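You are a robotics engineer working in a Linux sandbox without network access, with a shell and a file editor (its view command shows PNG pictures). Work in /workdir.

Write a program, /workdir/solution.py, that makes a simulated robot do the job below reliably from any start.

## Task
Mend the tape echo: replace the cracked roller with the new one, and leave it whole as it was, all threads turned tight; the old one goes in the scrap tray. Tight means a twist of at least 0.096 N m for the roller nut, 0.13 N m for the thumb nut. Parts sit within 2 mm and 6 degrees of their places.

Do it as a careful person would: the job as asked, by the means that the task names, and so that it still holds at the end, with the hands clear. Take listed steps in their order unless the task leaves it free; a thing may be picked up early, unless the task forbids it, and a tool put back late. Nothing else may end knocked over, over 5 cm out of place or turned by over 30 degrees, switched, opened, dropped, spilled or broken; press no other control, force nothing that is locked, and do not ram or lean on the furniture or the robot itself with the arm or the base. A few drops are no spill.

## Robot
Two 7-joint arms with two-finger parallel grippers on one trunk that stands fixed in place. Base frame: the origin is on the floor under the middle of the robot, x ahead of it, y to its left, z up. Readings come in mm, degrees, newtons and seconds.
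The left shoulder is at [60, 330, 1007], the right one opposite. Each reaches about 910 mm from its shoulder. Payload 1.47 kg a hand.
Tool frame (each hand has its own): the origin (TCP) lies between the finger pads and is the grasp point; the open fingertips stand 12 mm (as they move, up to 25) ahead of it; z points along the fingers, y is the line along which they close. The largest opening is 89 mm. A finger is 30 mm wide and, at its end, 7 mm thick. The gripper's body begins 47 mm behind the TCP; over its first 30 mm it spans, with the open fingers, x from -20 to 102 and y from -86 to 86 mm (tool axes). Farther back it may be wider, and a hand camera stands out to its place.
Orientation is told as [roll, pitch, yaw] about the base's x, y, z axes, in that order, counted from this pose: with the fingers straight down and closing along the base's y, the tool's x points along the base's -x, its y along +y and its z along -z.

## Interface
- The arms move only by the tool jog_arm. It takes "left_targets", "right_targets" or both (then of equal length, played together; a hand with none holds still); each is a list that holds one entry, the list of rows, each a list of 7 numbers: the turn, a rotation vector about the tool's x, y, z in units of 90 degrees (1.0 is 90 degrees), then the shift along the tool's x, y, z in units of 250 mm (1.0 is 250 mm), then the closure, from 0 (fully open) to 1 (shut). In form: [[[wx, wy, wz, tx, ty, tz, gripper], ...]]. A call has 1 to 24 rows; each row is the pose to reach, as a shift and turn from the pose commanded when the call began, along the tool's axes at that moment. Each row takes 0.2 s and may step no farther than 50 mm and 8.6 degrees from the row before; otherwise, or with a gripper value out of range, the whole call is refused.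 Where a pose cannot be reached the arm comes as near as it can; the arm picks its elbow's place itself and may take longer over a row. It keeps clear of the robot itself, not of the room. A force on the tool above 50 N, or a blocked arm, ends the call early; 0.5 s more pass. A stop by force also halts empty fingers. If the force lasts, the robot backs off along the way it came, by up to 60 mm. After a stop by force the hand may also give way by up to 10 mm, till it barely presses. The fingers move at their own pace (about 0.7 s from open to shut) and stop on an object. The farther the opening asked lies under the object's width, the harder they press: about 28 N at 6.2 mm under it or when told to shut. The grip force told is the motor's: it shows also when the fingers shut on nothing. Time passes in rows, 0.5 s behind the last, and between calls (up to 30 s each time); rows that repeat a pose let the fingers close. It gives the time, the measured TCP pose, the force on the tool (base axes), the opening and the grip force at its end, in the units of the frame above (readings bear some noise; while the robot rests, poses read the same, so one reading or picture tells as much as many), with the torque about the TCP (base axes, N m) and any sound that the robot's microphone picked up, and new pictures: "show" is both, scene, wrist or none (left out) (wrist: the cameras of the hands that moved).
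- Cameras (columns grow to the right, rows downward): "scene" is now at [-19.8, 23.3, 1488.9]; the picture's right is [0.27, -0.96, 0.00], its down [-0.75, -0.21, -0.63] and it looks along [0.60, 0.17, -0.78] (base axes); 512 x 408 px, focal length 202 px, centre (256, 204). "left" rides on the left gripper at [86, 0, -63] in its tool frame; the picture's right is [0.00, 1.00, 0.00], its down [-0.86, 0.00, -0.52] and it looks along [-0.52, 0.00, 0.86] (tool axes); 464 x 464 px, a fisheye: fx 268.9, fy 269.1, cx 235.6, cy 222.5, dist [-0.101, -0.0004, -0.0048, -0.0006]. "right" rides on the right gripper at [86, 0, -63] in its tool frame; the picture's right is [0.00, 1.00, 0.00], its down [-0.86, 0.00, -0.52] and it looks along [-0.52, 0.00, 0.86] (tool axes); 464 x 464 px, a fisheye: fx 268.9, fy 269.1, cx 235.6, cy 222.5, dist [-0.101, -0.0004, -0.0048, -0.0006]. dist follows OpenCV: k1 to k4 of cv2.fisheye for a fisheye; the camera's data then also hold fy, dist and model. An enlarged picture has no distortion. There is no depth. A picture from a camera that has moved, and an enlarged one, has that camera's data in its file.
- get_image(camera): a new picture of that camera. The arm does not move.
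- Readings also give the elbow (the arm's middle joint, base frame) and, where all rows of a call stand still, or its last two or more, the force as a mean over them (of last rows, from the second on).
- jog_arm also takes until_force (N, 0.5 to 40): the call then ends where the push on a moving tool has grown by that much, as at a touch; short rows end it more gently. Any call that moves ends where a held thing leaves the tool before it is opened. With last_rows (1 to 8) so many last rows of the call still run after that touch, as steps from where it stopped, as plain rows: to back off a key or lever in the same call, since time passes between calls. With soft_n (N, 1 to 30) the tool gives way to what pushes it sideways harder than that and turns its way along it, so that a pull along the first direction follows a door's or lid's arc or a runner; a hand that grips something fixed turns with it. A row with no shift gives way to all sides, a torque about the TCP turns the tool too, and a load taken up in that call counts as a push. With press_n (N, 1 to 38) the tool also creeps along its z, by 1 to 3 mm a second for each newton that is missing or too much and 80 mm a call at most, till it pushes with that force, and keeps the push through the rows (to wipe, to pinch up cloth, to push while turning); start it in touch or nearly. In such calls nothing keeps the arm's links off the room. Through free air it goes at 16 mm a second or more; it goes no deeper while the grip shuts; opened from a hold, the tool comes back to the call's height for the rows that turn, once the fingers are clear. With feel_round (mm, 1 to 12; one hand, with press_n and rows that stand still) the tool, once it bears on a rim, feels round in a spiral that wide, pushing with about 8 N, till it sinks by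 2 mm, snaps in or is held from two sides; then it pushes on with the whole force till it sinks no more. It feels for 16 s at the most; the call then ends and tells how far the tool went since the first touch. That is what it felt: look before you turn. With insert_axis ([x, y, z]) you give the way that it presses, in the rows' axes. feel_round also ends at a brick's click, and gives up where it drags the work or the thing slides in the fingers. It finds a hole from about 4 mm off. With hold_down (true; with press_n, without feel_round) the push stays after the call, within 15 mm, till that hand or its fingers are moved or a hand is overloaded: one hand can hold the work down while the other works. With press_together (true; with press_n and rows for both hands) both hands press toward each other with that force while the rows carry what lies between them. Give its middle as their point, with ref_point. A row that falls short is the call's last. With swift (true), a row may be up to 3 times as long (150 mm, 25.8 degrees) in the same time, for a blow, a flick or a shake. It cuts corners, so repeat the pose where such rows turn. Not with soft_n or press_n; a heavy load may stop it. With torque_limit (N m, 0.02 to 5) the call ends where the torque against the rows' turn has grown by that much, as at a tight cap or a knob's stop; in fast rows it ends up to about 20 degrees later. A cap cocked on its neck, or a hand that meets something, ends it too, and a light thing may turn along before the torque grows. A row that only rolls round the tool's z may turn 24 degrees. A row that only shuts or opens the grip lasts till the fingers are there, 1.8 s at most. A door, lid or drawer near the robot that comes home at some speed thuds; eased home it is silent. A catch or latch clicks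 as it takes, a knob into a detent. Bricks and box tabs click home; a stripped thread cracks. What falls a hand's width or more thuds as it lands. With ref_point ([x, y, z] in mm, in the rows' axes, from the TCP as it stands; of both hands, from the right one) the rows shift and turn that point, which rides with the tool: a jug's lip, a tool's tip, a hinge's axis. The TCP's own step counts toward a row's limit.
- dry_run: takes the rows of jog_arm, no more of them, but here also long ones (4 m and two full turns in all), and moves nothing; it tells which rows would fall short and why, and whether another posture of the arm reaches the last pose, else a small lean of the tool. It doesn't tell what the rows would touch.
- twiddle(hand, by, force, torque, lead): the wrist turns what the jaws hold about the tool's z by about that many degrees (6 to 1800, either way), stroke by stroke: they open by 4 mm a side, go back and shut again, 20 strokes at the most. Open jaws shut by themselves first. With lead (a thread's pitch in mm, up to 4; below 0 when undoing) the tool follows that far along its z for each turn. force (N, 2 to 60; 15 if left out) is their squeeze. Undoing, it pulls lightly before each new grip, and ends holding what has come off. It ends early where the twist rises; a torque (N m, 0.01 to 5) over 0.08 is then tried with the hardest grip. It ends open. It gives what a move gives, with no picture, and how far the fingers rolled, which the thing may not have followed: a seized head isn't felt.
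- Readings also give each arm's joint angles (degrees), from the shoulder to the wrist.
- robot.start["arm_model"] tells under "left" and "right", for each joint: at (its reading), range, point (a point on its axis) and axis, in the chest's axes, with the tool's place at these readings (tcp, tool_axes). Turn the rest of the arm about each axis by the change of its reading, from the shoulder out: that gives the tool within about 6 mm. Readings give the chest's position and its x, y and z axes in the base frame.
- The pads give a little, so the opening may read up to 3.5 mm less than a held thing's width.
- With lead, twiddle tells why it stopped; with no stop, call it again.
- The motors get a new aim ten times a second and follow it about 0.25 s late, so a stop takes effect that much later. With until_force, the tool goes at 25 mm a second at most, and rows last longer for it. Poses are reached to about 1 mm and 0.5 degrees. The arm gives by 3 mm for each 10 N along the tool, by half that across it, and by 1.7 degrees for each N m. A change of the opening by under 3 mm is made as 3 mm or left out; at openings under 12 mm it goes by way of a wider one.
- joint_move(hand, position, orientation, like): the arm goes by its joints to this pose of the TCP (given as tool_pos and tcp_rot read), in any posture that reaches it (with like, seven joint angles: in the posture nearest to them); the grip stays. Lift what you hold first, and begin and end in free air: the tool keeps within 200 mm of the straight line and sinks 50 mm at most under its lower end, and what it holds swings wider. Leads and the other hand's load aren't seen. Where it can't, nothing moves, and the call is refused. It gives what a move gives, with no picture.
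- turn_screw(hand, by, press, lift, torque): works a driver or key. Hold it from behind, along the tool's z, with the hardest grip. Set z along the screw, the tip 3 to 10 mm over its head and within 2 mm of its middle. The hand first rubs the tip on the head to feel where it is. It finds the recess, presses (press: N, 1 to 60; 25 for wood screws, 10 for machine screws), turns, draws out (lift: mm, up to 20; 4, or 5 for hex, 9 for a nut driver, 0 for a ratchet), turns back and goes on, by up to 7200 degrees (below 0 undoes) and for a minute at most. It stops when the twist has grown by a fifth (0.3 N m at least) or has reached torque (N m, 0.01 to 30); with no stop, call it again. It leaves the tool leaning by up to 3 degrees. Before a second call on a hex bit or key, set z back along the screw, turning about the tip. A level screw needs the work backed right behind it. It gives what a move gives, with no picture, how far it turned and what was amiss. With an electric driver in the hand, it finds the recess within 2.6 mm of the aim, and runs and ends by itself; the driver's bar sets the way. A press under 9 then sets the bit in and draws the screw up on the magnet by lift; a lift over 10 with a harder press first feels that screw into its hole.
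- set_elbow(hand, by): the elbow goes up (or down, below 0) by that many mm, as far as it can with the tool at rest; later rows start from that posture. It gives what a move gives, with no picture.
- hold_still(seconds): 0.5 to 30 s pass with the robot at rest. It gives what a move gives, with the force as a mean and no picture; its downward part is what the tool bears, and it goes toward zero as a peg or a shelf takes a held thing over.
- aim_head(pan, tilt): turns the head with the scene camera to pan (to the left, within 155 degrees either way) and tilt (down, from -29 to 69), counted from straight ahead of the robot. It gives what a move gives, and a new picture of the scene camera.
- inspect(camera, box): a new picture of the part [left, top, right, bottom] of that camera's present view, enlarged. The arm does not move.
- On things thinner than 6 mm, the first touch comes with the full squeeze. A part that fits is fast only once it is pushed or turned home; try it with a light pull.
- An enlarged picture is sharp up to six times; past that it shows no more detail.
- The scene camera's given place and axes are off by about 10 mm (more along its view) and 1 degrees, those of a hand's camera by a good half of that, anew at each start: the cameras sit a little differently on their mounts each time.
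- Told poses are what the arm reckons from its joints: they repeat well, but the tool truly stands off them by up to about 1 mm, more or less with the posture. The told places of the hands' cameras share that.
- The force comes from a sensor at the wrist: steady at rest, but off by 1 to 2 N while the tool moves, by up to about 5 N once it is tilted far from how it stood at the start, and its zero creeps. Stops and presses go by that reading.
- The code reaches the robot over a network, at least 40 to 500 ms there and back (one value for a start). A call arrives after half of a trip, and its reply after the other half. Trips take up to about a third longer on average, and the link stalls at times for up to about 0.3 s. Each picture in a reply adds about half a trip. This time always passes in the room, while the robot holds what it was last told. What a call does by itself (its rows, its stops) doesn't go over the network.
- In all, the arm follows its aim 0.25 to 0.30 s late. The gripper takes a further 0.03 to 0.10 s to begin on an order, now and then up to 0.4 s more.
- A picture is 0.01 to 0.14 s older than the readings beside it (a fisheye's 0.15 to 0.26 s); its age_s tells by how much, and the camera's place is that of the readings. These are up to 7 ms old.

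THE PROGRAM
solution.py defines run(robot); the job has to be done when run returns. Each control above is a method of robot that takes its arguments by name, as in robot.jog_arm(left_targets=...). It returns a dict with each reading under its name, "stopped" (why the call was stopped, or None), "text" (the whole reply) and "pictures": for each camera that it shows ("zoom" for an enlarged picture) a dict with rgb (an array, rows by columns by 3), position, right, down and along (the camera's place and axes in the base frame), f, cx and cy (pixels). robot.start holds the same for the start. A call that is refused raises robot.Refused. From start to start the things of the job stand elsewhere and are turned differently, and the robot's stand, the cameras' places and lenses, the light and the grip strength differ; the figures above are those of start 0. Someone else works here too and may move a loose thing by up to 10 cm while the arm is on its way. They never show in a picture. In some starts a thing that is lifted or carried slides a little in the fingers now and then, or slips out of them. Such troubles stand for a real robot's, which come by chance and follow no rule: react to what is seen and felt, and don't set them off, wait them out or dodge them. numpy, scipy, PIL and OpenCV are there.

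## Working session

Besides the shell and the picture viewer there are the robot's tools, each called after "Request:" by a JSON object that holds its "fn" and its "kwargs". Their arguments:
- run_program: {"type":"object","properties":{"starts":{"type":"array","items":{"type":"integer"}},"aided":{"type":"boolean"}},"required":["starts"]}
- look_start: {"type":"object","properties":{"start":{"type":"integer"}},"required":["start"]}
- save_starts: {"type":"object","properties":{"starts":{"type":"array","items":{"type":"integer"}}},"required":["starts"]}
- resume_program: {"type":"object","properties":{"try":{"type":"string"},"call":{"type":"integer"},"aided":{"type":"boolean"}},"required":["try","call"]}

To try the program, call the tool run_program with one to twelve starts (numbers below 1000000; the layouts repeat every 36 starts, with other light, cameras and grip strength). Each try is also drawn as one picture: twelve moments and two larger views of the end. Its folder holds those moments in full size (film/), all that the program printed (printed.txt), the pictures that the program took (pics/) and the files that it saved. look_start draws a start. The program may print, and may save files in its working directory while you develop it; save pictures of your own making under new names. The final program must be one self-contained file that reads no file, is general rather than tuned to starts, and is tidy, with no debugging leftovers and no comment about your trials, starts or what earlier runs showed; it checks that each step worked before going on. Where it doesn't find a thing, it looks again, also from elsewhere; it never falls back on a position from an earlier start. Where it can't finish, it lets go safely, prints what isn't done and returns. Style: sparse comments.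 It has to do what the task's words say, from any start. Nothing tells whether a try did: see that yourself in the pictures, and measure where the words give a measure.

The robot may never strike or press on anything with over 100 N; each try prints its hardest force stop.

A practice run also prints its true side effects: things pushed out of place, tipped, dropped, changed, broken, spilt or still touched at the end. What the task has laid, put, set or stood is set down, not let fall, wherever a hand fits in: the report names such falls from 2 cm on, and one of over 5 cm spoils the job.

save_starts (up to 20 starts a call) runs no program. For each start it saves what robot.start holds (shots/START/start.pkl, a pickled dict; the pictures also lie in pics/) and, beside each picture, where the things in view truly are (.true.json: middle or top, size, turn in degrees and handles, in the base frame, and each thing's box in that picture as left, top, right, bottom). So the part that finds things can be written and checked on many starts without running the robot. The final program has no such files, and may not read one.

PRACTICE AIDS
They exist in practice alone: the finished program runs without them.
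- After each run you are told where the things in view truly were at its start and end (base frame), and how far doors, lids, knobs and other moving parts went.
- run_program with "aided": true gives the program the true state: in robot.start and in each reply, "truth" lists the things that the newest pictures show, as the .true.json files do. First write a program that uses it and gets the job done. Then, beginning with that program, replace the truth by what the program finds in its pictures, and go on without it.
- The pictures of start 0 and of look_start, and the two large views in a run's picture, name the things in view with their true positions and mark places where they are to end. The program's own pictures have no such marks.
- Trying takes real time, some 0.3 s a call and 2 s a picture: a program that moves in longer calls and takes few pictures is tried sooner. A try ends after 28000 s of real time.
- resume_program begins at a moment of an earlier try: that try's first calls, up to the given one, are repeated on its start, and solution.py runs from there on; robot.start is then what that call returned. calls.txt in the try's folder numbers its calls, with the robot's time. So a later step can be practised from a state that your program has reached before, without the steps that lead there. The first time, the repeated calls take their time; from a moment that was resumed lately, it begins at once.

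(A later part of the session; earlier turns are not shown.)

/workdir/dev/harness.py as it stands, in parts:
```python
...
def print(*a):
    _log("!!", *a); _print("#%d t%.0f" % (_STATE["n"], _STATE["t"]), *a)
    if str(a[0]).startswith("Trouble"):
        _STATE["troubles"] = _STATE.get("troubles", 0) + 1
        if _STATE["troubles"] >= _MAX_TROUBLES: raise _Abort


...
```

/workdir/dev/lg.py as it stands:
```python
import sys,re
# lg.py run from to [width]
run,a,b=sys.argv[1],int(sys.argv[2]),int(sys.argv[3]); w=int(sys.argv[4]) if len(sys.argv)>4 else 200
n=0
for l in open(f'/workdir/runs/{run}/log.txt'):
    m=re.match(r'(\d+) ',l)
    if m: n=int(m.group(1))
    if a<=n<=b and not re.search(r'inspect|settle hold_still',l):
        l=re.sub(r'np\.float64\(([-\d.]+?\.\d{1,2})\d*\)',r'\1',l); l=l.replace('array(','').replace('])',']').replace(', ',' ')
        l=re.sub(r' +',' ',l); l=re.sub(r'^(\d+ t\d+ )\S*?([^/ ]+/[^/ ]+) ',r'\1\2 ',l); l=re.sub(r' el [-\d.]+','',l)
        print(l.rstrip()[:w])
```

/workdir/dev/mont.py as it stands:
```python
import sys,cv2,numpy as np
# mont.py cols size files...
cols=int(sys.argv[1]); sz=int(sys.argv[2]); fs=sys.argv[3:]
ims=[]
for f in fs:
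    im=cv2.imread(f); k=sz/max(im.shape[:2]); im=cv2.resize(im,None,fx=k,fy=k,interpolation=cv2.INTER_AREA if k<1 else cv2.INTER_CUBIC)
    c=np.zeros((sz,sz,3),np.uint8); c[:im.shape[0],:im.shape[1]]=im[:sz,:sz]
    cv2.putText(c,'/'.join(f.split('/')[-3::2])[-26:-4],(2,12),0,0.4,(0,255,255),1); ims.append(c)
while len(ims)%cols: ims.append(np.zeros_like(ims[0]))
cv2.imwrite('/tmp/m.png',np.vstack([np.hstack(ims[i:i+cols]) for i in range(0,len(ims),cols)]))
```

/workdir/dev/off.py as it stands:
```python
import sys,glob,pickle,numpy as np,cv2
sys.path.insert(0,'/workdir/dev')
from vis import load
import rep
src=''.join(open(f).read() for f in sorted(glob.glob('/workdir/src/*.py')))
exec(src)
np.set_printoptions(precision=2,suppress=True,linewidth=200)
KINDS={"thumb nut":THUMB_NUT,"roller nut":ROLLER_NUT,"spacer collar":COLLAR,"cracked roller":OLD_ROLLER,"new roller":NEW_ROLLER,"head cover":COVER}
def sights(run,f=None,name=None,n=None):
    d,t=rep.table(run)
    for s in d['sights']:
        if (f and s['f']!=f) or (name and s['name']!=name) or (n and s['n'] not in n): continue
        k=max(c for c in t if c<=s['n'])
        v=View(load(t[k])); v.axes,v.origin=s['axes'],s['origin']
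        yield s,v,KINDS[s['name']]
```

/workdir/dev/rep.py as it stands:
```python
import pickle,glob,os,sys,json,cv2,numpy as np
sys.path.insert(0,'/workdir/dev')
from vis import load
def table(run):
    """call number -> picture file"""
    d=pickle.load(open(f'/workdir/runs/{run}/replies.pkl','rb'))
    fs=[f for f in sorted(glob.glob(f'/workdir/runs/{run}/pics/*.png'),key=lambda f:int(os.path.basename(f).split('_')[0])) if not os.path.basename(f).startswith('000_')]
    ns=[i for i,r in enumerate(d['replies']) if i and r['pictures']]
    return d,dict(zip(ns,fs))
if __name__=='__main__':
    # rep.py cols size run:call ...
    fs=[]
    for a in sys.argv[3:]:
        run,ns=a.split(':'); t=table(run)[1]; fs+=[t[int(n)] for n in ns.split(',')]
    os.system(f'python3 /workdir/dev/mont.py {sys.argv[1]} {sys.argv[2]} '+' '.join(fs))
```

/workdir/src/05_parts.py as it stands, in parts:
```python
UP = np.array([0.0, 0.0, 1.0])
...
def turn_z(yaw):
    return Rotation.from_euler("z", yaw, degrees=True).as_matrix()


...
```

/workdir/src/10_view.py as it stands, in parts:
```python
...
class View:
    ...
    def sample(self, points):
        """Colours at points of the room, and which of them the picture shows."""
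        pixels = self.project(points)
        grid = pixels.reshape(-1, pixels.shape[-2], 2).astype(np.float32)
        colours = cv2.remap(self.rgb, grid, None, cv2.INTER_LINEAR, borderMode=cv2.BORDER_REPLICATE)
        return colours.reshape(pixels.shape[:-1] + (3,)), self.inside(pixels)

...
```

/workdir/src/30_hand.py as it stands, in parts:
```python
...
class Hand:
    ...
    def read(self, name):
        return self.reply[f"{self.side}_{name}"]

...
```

```bash
cd /workdir; echo S2; python3 dev/lg.py 015_start2 283 305 | grep -v "rise/go\|release/"; python3 dev/lg.py 015_start2 418 500 | grep -v "rise/go\|release/\|approach/\|grasp/go\|hover/go\|over/"; echo S8;  python3 dev/lg.py 015_start8 100 112 | grep -v "release/"
```

```text
S2
 sight new roller [ 613.94 -216.85 739.94] -> ([ 0.23 -0.08 0. ] -0.14) scores [0.85 -1.0 -1.0] swell 0.03 share 0.94 | true ([614.0 -218.0 747.0] 0 -166.0)
284 t907 grasp/go r p [614.2 -211.6 790.3] [-0.1 -0.1 90.1] F [-0.3 -0.1 0.3] Mz 0.0 op 36.4 0.1 j7 101.1
285 t908 grasp/go r {'until_force': 8} p [614.6 -211.7 772.6] [-0.1 -0.1 90.1] F [-0.2 -0.2 0.5] Mz 0.0 op 36.4 0.1 j7 101.1
286 t910 grasp/fingers r p [614.6 -211.7 772.8] [-0.1 -0.1 90.1] F [0.1 -0.4 0.4] Mz 0.0 op 28.1 27.9 j7 101.1
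 sight new roller [ 614.17 -216.93 739.94] -> ([0.61 0.24 0. ] -0.14) scores [0.75 -1.0 -1.0] swell 0.03 share 0.93 | true ([615.0 -218.0 747.0] 0 -166.0)
 find_lie new roller [ 614.78 -216.69 739.94] -> [-0.03 -0.76 0.68 -1.17 0.41 -0. ] scores [0.77] swell 0.00 share 0.43 | true ([615.0 -218.0 747.0] 0 -166.0)
 == note_grip ['' 'new roller'] None ([ 5.04 -0.11 32.85],)
289 t912 pick/go r p [614.4 -211.8 787.4] [-0.1 0.0 90.1] F [-0.1 -0.2 0.2] Mz -0.02 op 28.1 28.4 j7 101.1
291 t916 over/go r p [628.6 -81.2 899.1] [0.2 0.1 160.1] F [-0.2 -0.3 0.1] Mz -0.01 op 0.0 20.9 j7 48.3
 > stopped in row 10 (right hand): the held thing left the tool; the commanded pose is now the measured one
!! Trouble: the new roller has slipped out of the fingers.
292 t918 recover/go r p [628.7 -81.2 899.0] [0.2 0.0 160.0] F [-0.2 -0.3 0.4] Mz 0.0 op 0.0 20.4 j7 48.4
293 t919 recover/fingers r p [628.7 -81.2 899.0] [0.2 0.0 160.0] F [0.0 -0.2 0.3] Mz 0.0 op 10.1 0.0 j7 48.4
294 t920 search/fingers r p [628.7 -81.2 899.0] [0.2 0.0 160.0] F [0.0 -0.2 0.4] Mz 0.0 op 88.6 0.2 j7 48.4
295 t923 over/go r p [646.4 -87.7 936.0] [0.0 0.0 -114.6] F [-0.1 -0.1 0.2] Mz -0.01 op 88.6 0.0 j7 -34.1
296 t926 over/go r p [667.3 -85.2 972.5] [0.4 0.1 -29.9] F [0.1 -0.2 0.2] Mz -0.02 op 88.6 0.1 j7 -116.4
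297 t927 over/straighten r {'by': 150} p [667.8 -85.7 972.9] [0.3 0.0 -30.0] F [-0.2 -0.2 0.4] Mz 0.0 op 88.6 0.1 j7 -118.2
 > right hand out of reach approached as far as the arm can: row 1
 sight new roller [ 629.86 -107.97 797.94] -> ([-0.67 -1.54 0. ] 0.2) scores [0.81 -1.0 -1.0] swell -0.06 share 0.96 | true ([630.0 -111.0 803.0] 0 -135.0)
 == search ['new roller'] None
301 t930 approach/fingers r p [667.7 -85.7 972.9] [0.4 0.0 -30.0] F [0.0 -0.2 0.3] Mz 0.0 op 36.0 0.0 j7 -118.1
302 t934 over/go r p [640.6 -96.5 934.0] [-0.1 -0.1 -174.0] F [-0.2 -0.2 0.3] Mz 0.0 op 36.0 0.1 j7 18.8
303 t938 over/go r p [632.5 -105.9 898.2] [0.3 -0.1 50.4] F [-0.3 -0.7 0.7] Mz 0.0 op 36.0 0.0 j7 145.9
 sight new roller [ 629.2 -109.51 797.94] -> ([-0.96 -1.23 0. ] 0.2) scores [0.81 0.17 0.05] swell -0.08 share 0.96 | true ([630.0 -111.0 803.0] 0 -135.0)
 find_rise roller nut [639.27 -43.84 821.94] -> 0.33 scores [0.21] swell 0.03 share 0.83 | true ([640.0 -45.0 827.0] 0 -139.0)
 == put_on ['roller nut'] None
 sight head cover [ 579.43 -464.3 739.94] -> ([0.22 0.02 0. ] 0.24) scores [0.9 -1.0 -1.0] swell 0.33 share 0.77 | true ([579.0 -466.0 747.0] 0 -90.0)
 sight head cover [ 579.65 -464.28 739.94] -> ([-0.45 -0. 0. ] 0.22) scores [0.87 -1.0 -1.0] swell 0.15 share 0.77 | true ([579.0 -466.0 747.0] 0 -90.0)
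431 t1224 grasp/fingers r p [579.3 -464.3 764.7] [0.1 -0.1 -89.9] F [-1.1 -0.4 1.4] Mz 0.06 op 56.2 27.8 j7 -102.9
 sight head cover [ 579.2 -464.29 739.94] -> ([ 0.28 -0.06 0. ] 0.26) scores [0.7 -1.0 -1.0] swell 0.08 share 0.67 | true ([579.0 -466.0 748.0] 0 -90.0)
 find_lie head cover [ 579.48 -464.35 739.94] -> [ 0.01 0.18 0.15 -0.07 -0.01 0. ] scores [0.71] swell -0.00 share 0.71 | true ([579.0 -466.0 748.0] 0 -90.0)
 == note_grip ['' 'head cover'] None ([-0.01 0.03 24.76],)
434 t1226 pick/go r p [579.7 -464.0 779.1] [0.0 -0.1 -89.9] F [0.0 -0.4 -1.4] Mz 0.0 op 56.2 27.4 j7 -102.9
 find_lie head cover [ 579.48 -464.35 739.94] -> [ 3.06 -0.78 0.38 0.25 -0.57 -0.12] scores [0.5] swell 0.00 share 0.46 | true ([641.0 -19.0 866.0] 0 -90.0)
 == check [] True ([-0.89 3.24 24.54] [-0.42 0.46 0. ])
438 t1234 insert/go r p [637.2 -17.3 874.8] [0.0 -0.1 -89.8] F [-0.3 -0.5 -0.9] Mz 0.01 op 56.2 28.0 j7 -56.3
440 t1237 insert/go r {'until_force': 4} p [637.5 -17.1 866.6] [0.2 0.1 -90.1] F [0.7 -0.7 -0.2] Mz -0.1 op 56.2 27.9 j7 -56.0
 > stopped in row 9 (right hand): touch
441 t1256 insert/go r {'press_n': 6 'feel_round': 3} p [639.5 -19.6 855.9] [-0.5 0.0 -88.8] F [-2.3 4.9 4.9] Mz -0.86 op 56.2 28.0 j7 -57.5
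 > the right tool went since the first touch: [1.3 -1.9 -0.1]
442 t1257 insert/go r {'until_force': 6} p [639.4 -19.6 855.8] [-0.3 0.0 -88.8] F [-0.3 0.0 0.7] Mz -0.01 op 56.2 28.2 j7 -57.4
 > stopped in row 4 (right hand): touch
443 t1264 insert/go r {'press_n': 6 'feel_round': 3} p [639.0 -17.5 855.6] [0.4 0.0 -89.0] F [-1.2 -0.4 2.3] Mz -0.08 op 56.2 28.1 j7 -56.7
 > the right tool went since the first touch: [-0.2 2.0 0.0]
 > stopped in row 3 (right hand): it sank and bears again or is held from two sides; the commanded pose is now the measured one
444 t1266 insert/go r {'until_force': 6} p [639.1 -17.5 855.6] [0.4 0.0 -89.0] F [-0.6 -0.8 0.3] Mz 0.0 op 56.2 28.1 j7 -56.8
 > stopped in row 4 (right hand): touch
445 t1278 insert/go r {'press_n': 6 'feel_round': 3} p [639.4 -20.1 855.5] [1.3 -0.4 -89.5] F [-0.2 -0.2 1.0] Mz 0.01 op 56.2 28.7 j7 -55.8
 > the right tool went since the first touch: [0.0 -2.3 -0.2]
 > stopped in row 3 (right hand): it sank and bears again or is held from two sides; the commanded pose is now the measured one
446 t1280 insert/go r {'until_force': 6} p [639.2 -20.3 855.3] [0.8 -0.4 -89.5] F [-0.7 -0.5 0.7] Mz -0.02 op 56.2 28.1 j7 -56.0
 > stopped in row 5 (right hand): touch
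!! Trouble: the head cover does not go home.
 == free_spot ['' 'head cover' ''] ([ 579.78 -464.4 739.94] 89.79)
 > stopped in row 10 (right hand): the held thing left the tool; the commanded pose is now the measured one
451 t1288 search/fingers r p [602.7 -285.2 889.5] [-0.4 0.3 -89.7] F [-0.4 -0.6 0.0] Mz -0.01 op 88.6 0.0 j7 -82.7
 sight head cover [ 624.87 -248.09 739.94] -> ([-2.31 -0.36 0. ] 3.2) scores [0.5 0.5 -1.0] swell 0.57 share 0.42 | true ([619.0 -251.0 776.0] 18 -85.0)
 == search ['head cover'] None
 sight head cover [ 622.57 -248.45 739.94] -> ([0.52 1.31 0. ] 2.39) scores [0.49 0.48 0.39] swell 0.46 share 0.37 | true ([619.0 -251.0 776.0] 18 -85.0)
 sight head cover [ 623.08 -247.14 739.94] -> ([ 5.97 -1.22 0. ] -0.86) scores [0.34 0.14 -1.0] swell 0.46 share 0.42 | true ([620.0 -251.0 776.0] 19 -85.0)
467 t1310 grasp/fingers r p [628.9 -248.5 764.6] [0.1 0.0 89.3] F [-0.7 -0.7 0.8] Mz -0.05 op 55.4 27.9 j7 93.0
 sight head cover [ 629.05 -248.36 739.94] -> None scores [0.18 -1.0 -1.0] swell -0.25 share 0.33 | true ([629.0 -253.0 776.0] 18 -91.0)
 == note_grip ['' 'head cover'] None ([ 0. 0. 24.62],)
470 t1313 pick/go r p [629.1 -248.3 779.0] [0.1 0.0 89.3] F [-0.7 -0.8 -1.2] Mz 0.0 op 55.4 27.5 j7 93.2
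 == check [] False ([ 0. 0. 24.62] [-0. 0.1 0. ])
!! Trouble: the head cover does not lie straight in the fingers.
 == free_spot ['' 'head cover' ''] ([ 579.78 -464.4 739.94] 89.79)
 == check [] False ([ 0. 0. 24.62] [ 0. -0.1 0. ])
476 t1327 set_down/go r p [579.5 -464.4 839.9] [-0.1 -0.3 176.5] F [-0.5 -0.6 -0.8] Mz -0.01 op 55.4 28.0 j7 -13.2
477 t1330 set_down/go r p [580.1 -463.9 794.4] [0.1 -0.2 90.3] F [-0.7 -0.5 -1.0] Mz 0.0 op 55.4 27.7 j7 66.0
478 t1332 set_down/go r {'until_force': 5} p [579.5 -464.3 771.0] [0.1 -0.2 90.3] F [-0.3 -0.6 -1.1] Mz 0.0 op 55.4 27.6 j7 64.9
479 t1334 set_down/go r {'until_force': 3} p [580.2 -464.5 764.3] [0.1 -0.2 90.3] F [-0.5 -0.5 -1.0] Mz 0.0 op 55.4 27.6 j7 64.7
 > stopped in row 7 (right hand): touch
 sight head cover [ 580.16 -464.41 739.94] -> ([0.17 0.06 0. ] 0.67) scores [0.74 0.3 0.24] swell 0.14 share 0.67 | true ([580.0 -466.0 747.0] 0 -90.0)
 sight head cover [ 580.33 -464.36 739.94] -> ([ 0.29 -0.17 0. ] 0.51) scores [0.91 0.71 -1.0] swell 0.43 share 0.74 | true ([580.0 -466.0 747.0] 0 -90.0)
 sight head cover [ 580.61 -464.53 739.94] -> ([-0.32 0.23 0. ] 0.48) scores [0.87 -1.0 -1.0] swell 0.06 share 0.75 | true ([580.0 -466.0 747.0] 0 -90.0)
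496 t1355 grasp/fingers r p [580.1 -464.1 764.3] [-0.1 0.1 -89.6] F [-1.0 -0.4 -0.1] Mz -0.01 op 56.2 27.9 j7 -104.2
 sight head cover [ 580.3 -464.3 739.94] -> ([-0.05 0.28 0. ] 0.69) scores [0.69 -1.0 -1.0] swell 0.09 share 0.67 | true ([580.0 -465.0 748.0] 0 -89.0)
 find_lie head cover [ 580.24 -464.02 739.94] -> [-0.17 0.07 0.22 0.05 -0.92 -0. ] scores [0.69] swell 0.00 share 0.68 | true ([580.0 -465.0 748.0] 0 -89.0)
 == note_grip ['' 'head cover'] None ([ 0.13 0.09 24.36],)
499 t1358 pick/go r p [579.9 -464.1 779.2] [-0.1 0.1 -89.6] F [-0.5 -0.5 -1.3] Mz 0.0 op 56.2 27.9 j7 -104.2
S8
100 t276 unscrew/twiddle l {'by': -1800 'force': 20 'lead': -1.0} p [690.3 155.2 872.4] [-0.8 -0.6 -20.4] F [0.1 0.0 0.2] Mz 0.01 op 36.0 0.1 j7 164.4
 > fingers rolled: -900.0
 > strokes: 6
101 t320 unscrew/twiddle l {'by': -1800 'force': 20 'lead': -1.0} p [689.9 154.6 879.4] [0.0 -0.8 -20.4] F [0.0 0.1 0.1] Mz 0.01 op 24.1 27.9 j7 165.2
 > fingers rolled: -540.0
 > strokes: 4
 > stopped: it has come off its thread and is still held
102 t321 lift_off/go l {'until_force': 15} p [690.2 155.2 880.5] [0.2 -0.1 -20.4] F [-0.2 -0.1 0.3] Mz 0.01 op 24.1 27.9 j7 165.5
103 t322 rise/go l p [689.9 155.1 892.6] [0.2 -0.1 -20.4] F [-0.1 -0.3 -0.2] Mz 0.0 op 24.1 28.0 j7 165.7
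 == free_spot ['' 'left thumb nut' ''] ([594.88 285.11 739.79] 259.95)
104 t324 over/go l p [594.6 285.2 892.6] [0.1 0.0 -100.0] F [0.2 0.1 0.3] Mz 0.0 op 0.0 22.9 j7 80.1
 > heard: thud
 > stopped in row 10 (left hand): the held thing left the tool; the commanded pose is now the measured one
!! Trouble: the left thumb nut has slipped out of the fingers.
105 t326 recover/go l p [594.7 285.2 892.6] [0.1 0.0 -99.9] F [0.1 0.1 0.3] Mz 0.0 op 0.0 22.3 j7 80.3
106 t327 recover/fingers l p [594.7 285.2 892.6] [0.1 0.0 -99.9] F [0.1 0.0 0.4] Mz 0.0 op 9.9 0.0 j7 80.3
107 t329 search/fingers l p [594.7 285.2 892.6] [0.1 0.0 -99.9] F [0.1 0.1 0.3] Mz 0.01 op 88.7 0.0 j7 80.3
108 t332 over/go l p [610.3 285.2 930.8] [0.1 -0.1 141.1] F [0.2 -0.1 0.4] Mz 0.0 op 88.7 0.0 j7 -35.0
109 t336 over/go l p [625.2 285.1 967.4] [0.0 -0.1 29.9] F [-0.4 0.2 0.2] Mz 0.0 op 88.7 0.0 j7 -143.0
 sight thumb nut [590.21 289.73 739.79] -> ([-0.2 0.04 0. ] -0.04) scores [0.99 0.26 0.19] swell 0.03 share 0.98 | true ([590.0 289.0 746.0] 0 -71.0)
 == search ['left thumb nut'] None
 == take_off ['left thumb nut'] None
```

```bash
cd /workdir; python3 dev/lg.py 015_start2 435 437; python3 dev/lg.py 015_start2 447 450;  python3 dev/rep.py 4 380 015_start2:433,437,456,461,469,298 015_start5:186,340
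```

```text
435 t1228 rise/go r p [579.7 -464.0 891.2] [0.0 -0.1 -89.9] F [-0.2 -0.6 -1.0] Mz 0.0 op 56.2 27.6 j7 -103.5
436 t1232 over/go r p [641.0 -18.1 889.9] [0.0 -0.1 -89.9] F [-0.5 -0.7 -0.9] Mz 0.0 op 56.2 27.6 j7 -56.7
 find_lie head cover [ 579.48 -464.35 739.94] -> [ 3.06 -0.78 0.38 0.25 -0.57 -0.12] scores [0.5] swell 0.00 share 0.46 | true ([641.0 -19.0 866.0] 0 -90.0)
 == check [] True ([-0.89 3.24 24.54] [-0.42 0.46 0. ])
447 t1281 recover/go r p [640.3 -20.4 855.7] [-0.3 0.0 -89.5] F [-0.3 -0.4 0.4] Mz 0.03 op 56.2 27.9 j7 -56.8
448 t1283 rise/go r p [641.1 -20.5 889.8] [-0.7 0.3 -89.5] F [-0.4 -0.4 -1.4] Mz 0.0 op 56.2 27.5 j7 -57.4
 == free_spot ['' 'head cover' ''] ([ 579.78 -464.4 739.94] 89.79)
449 t1286 over/go r p [602.7 -285.6 889.6] [-0.4 0.4 -89.6] F [-0.5 -0.4 0.4] Mz 0.01 op 0.0 22.3 j7 -82.8
 > stopped in row 10 (right hand): the held thing left the tool; the commanded pose is now the measured one
450 t1287 recover/fingers r p [602.7 -285.2 889.5] [-0.4 0.3 -89.7] F [-0.6 -0.6 0.0] Mz 0.0 op 7.9 0.0 j7 -82.7Traceback (most recent call last):
  File "/workdir/dev/rep.py", line 14, in <module>
    run,ns=a.split(':'); t=table(run)[1]; fs+=[t[int(n)] for n in ns.split(',')]
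                                               ~^^^^^^^^
KeyError: 456
```

View /tmp/m.png

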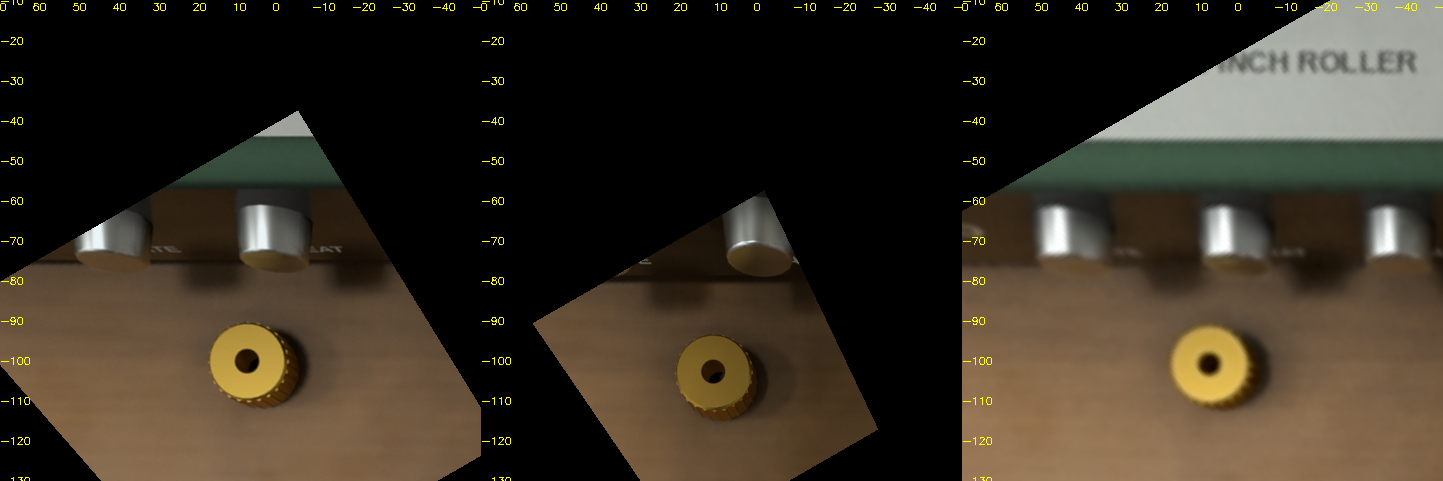

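```bash
cd /workdir; sed -i 's/fs+=\[t\[int(n)\] for n in ns.split(.,.)\]/fs+=[t[max(c for c in t if c<=int(n))] for n in ns.split(",")]/' dev/rep.py; python3 dev/rep.py 4 380 015_start2:433,437,456,461,469,298 015_start5:186,340
```

```text
(no output)
```

View /tmp/m.png

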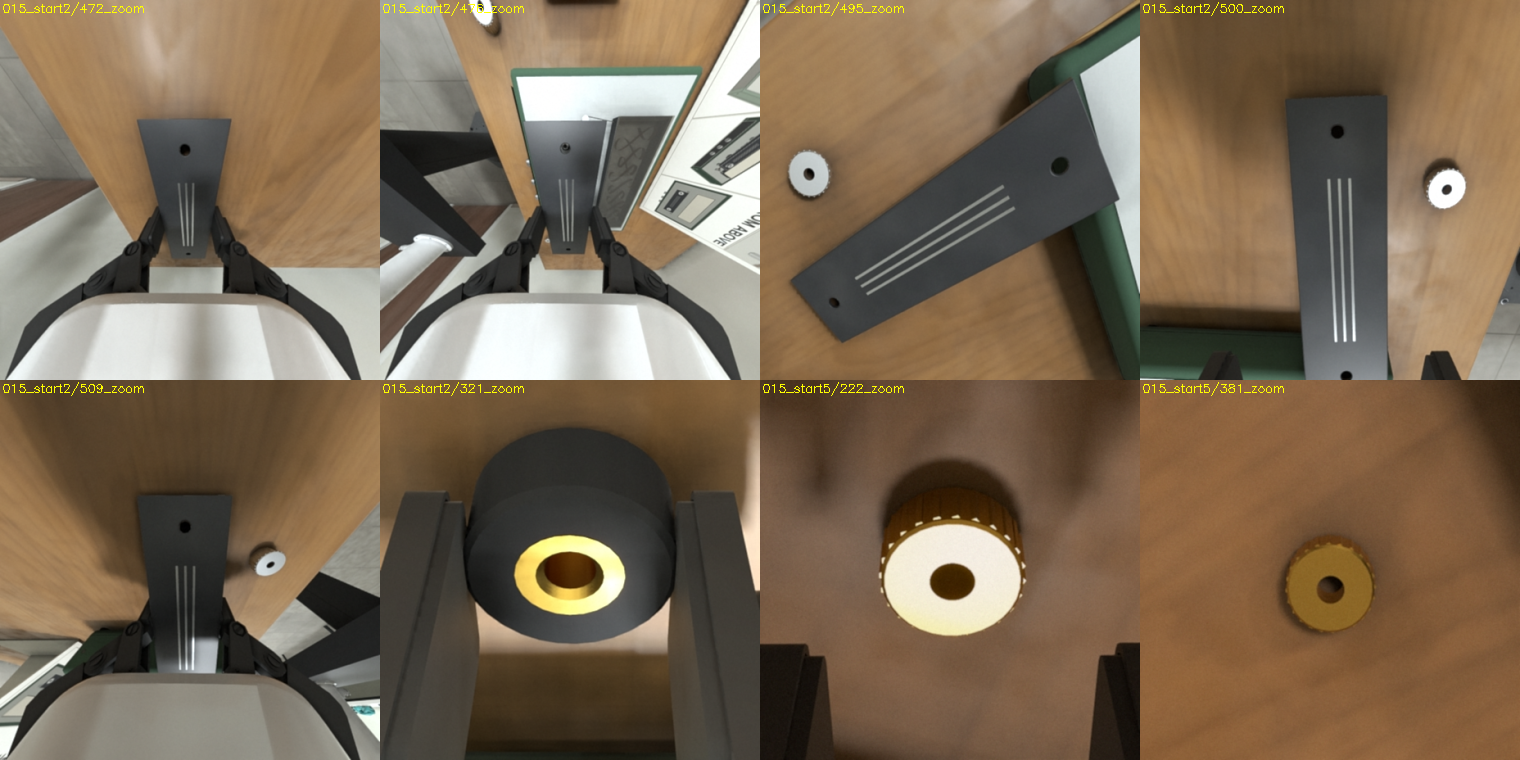

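```bash
cd /workdir; cat > /tmp/t.py <<'EOF'
exec(open('/workdir/dev/off.py').read())
for run in ('015_start0','015_start3','015_start4'):
  for s,v,k in sights(run,f='sight',name='head cover'):
    if s['found'] is None or 'hover' not in s['stack']: continue
    p,yaw=s['found']; R=turn_z(yaw); top=p+15*UP
    xs=np.arange(-10,10,0.05); ys=np.arange(-45,45,1.)
    g=np.stack(np.broadcast_arrays(xs[None],ys[:,None],0.),-1); c=v.sample(top+g@R.T)[0].mean((0,2)); m=(c>(np.percentile(c,20)+c.max())/2).astype(int)
    ys=np.arange(-85,85,0.1); g=np.stack(np.broadcast_arrays(np.array([-6,0,6.])[:,None],ys[None],0.),-1); c=v.sample(top+g@R.T)[0].mean((0,2)); m2=(c>(np.percentile(c,20)+np.percentile(c,70))/2).astype(int)
    print(run,xs[1:][np.diff(m)!=0],ys[1:][np.diff(m2)!=0])
EOF
python3 /tmp/t.py; cat > /tmp/t2.py <<'EOF'
import re,glob,collections,numpy as np
R=collections.defaultdict(list)
for f in glob.glob('/workdir/runs/01[45]_*/log.txt'):
    last=''
    for l in open(f):
        if 'inspect' in l: last=l.split()[1]
        m=re.match(r' +(sight|find_lie) (.*?) \[.*-> (None|.).*scores \[([-\d.]+).*swell ([-\d.]+) share ([\d.]+)',l)
        if m and m[3]!='None': R[m[1],m[2],'cal' if 'calibrate' in last else 'grip' if 'note_grip' in last else ''].append([float(m[i]) for i in (4,5,6)])
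for k in sorted(R): a=np.array(R[k]); print(k,len(a),'score',np.sort(a[:,0])[:3],np.median(a[:,0]),'swell',a[:,1].min(),a[:,1].max(),'share',np.sort(a[:,2])[:3])
EOF
python3 /tmp/t2.py; grep -h "== calibrate" runs/015_*/log.txt | sed 's/.*(array(\[//; s/\]).*//'
```

```text
015_start0 [-6.9  -5.05 -0.8   0.9   5.3   6.8 ] [-29.8  51.5  84.7]
015_start0 [-7.35 -5.45 -1.35  0.55  4.7   6.45] [-38.6  50.9]
015_start3 [-6.9  -5.2  -0.85  0.8   5.15  6.85] [-51.3  42.4  47.9  49.1  71.2  75.2  76.2  77.5]
015_start3 [-6.85 -5.15 -0.85  0.8   5.2   6.85] [-50.3  37. ]
015_start4 [-6.7  -5.05 -0.6   0.85  5.5   6.7 ] [-28.7  51. ]
015_start4 [-7.25 -5.5  -1.15  0.45  4.95  6.4 ] [-32.1  50.1]
('find_lie', 'cracked roller', '') 19 score [0.58 0.59 0.6 ] 0.73 swell -0.0 -0.0 share [0.48 0.5  0.51]
('find_lie', 'cracked roller', 'grip') 19 score [0.4  0.41 0.41] 0.45 swell -0.0 -0.0 share [0.46 0.46 0.46]
('find_lie', 'head cover', '') 22 score [0.5  0.52 0.64] 0.79 swell -0.02 0.01 share [0.46 0.58 0.66]
('find_lie', 'head cover', 'grip') 23 score [0.67 0.68 0.69] 0.76 swell -0.01 0.01 share [0.56 0.58 0.6 ]
('find_lie', 'new roller', '') 16 score [0.62 0.75 0.77] 0.795 swell -0.0 -0.0 share [0.42 0.43 0.44]
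('find_lie', 'new roller', 'grip') 17 score [0.67 0.73 0.73] 0.81 swell 0.0 0.0 share [0.42 0.42 0.43]
('find_lie', 'roller nut', '') 9 score [0.68 0.71 0.76] 0.77 swell 0.0 0.0 share [0.75 0.75 0.77]
('find_lie', 'roller nut', 'grip') 9 score [0.78 0.79 0.8 ] 0.82 swell 0.0 0.0 share [0.72 0.73 0.74]
('find_lie', 'spacer collar', '') 24 score [0.32 0.36 0.38] 0.46499999999999997 swell 0.0 0.0 share [0.47 0.47 0.48]
('find_lie', 'spacer collar', 'grip') 24 score [0.27 0.28 0.28] 0.35 swell 0.0 0.0 share [0.31 0.32 0.34]
('find_lie', 'thumb nut', '') 18 score [0.77 0.78 0.82] 0.88 swell -0.01 -0.0 share [0.65 0.67 0.69]
('find_lie', 'thumb nut', 'grip') 18 score [0.81 0.83 0.88] 0.91 swell -0.01 -0.01 share [0.55 0.57 0.6 ]
('sight', 'cracked roller', '') 68 score [0.34 0.4  0.41] 0.55 swell -0.07 0.14 share [0.5  0.51 0.51]
('sight', 'cracked roller', 'grip') 19 score [0.37 0.37 0.39] 0.41 swell -0.05 0.07 share [0.55 0.66 0.7 ]
('sight', 'head cover', '') 66 score [0.24 0.34 0.49] 0.87 swell -0.25 0.57 share [0.37 0.4  0.42]
('sight', 'head cover', 'grip') 23 score [0.66 0.66 0.69] 0.75 swell -0.41 0.41 share [0.52 0.53 0.57]
('sight', 'new roller', '') 52 score [0.77 0.79 0.79] 0.88 swell -0.12 0.09 share [0.93 0.93 0.93]
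('sight', 'new roller', 'grip') 17 score [0.68 0.72 0.72] 0.8 swell -0.18 0.07 share [0.86 0.88 0.89]
('sight', 'roller nut', '') 77 score [0.8  0.81 0.82] 0.88 swell -0.02 0.07 share [0.79 0.81 0.83]
('sight', 'roller nut', 'grip') 9 score [0.76 0.78 0.79] 0.79 swell -0.02 0.06 share [0.97 0.97 0.98]
('sight', 'spacer collar', '') 66 score [0.42 0.47 0.47] 0.755 swell 0.02 0.52 share [0.49 0.52 0.52]
('sight', 'spacer collar', 'grip') 24 score [0.25 0.25 0.27] 0.325 swell -0.13 0.05 share [0.38 0.39 0.4 ]
('sight', 'thumb nut', '') 132 score [0.75 0.79 0.8 ] 0.89 swell -0.04 0.1 share [0.88 0.88 0.88]
('sight', 'thumb nut', 'cal') 238 score [0.27 0.36 0.36] 0.84 swell -0.26 0.49 share [0.32 0.33 0.34]
('sight', 'thumb nut', 'grip') 18 score [0.79 0.8  0.87] 0.88 swell -0.03 0.08 share [0.88 0.98 0.98]
 0.1 ,  0.22,  0.12,  0.27, -1.51, -7.11
 0.57, -0.33,  0.17, -3.64, -2.29, -0.04
-0.24, -0.12,  0.18, -2.39,  0.07, -8.51
-0.15,  0.04, -0.3 ,  0.78,  5.57,  1.54
-0.22, -0.3 , -0.13,  0.82,  0.43, -6.53
 0.29,  1.17, -0.37, -7.34, -5.86,  9.67
 0.28, -0.61,  0.11,  1.19,  4.24,  4.65
 0.11, -0.13, -0.46,  1.22, -1.97, -2.49
-0.3 , -0.22,  0.12,  3.55, -0.93,  8.01
-0.57, -0.06, -0.12, -1.72, -0.04, 12.26
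-0.24, -0.6 , -0.22,  2.88, -7.33, -0.88
 0.28, -0.37, -0.04,  1.36,  1.96,  3.12
 0.08, -0.09, -0.03,  7.53,  0.48,  1.41
-0.44, -0.13,  0.14, -1.56, -4.73, -9.31
-0.21, -0.1 ,  0.22, -1.14,  0.94,  5.05
 0.42, -0.1 ,  0.  ,  0.83, -1.3 , -3.95
 0.56,  0.86, -0.16,  0.88,  0.34, -2.17
 0.21, -0.08,  0.35, -2.9 , -0.63, -2.14
-0.46,  0.18, -0.53, -5.68,  1.84, -7.83
-0.57, -0.19, -0.37, -2.31,  4.39, -6.31
```

```bash
cd /workdir; wc -l src/*.py; cat dev/build.sh
```

```text
    9 src/00_head.py
   89 src/05_parts.py
  120 src/10_view.py
   93 src/20_find.py
  195 src/30_hand.py
  263 src/40_bench.py
  335 src/50_job.py
 1104 total
#!/bin/bash
# build.sh dev|final [extra files]
cd /workdir; m=$1; shift
if [ "$m" = final ]; then cat src/*.py > solution.py; else cat src/*.py "$@" dev/harness.py > solution.py; fi
python3 -m py_compile solution.py && wc -l solution.py
```

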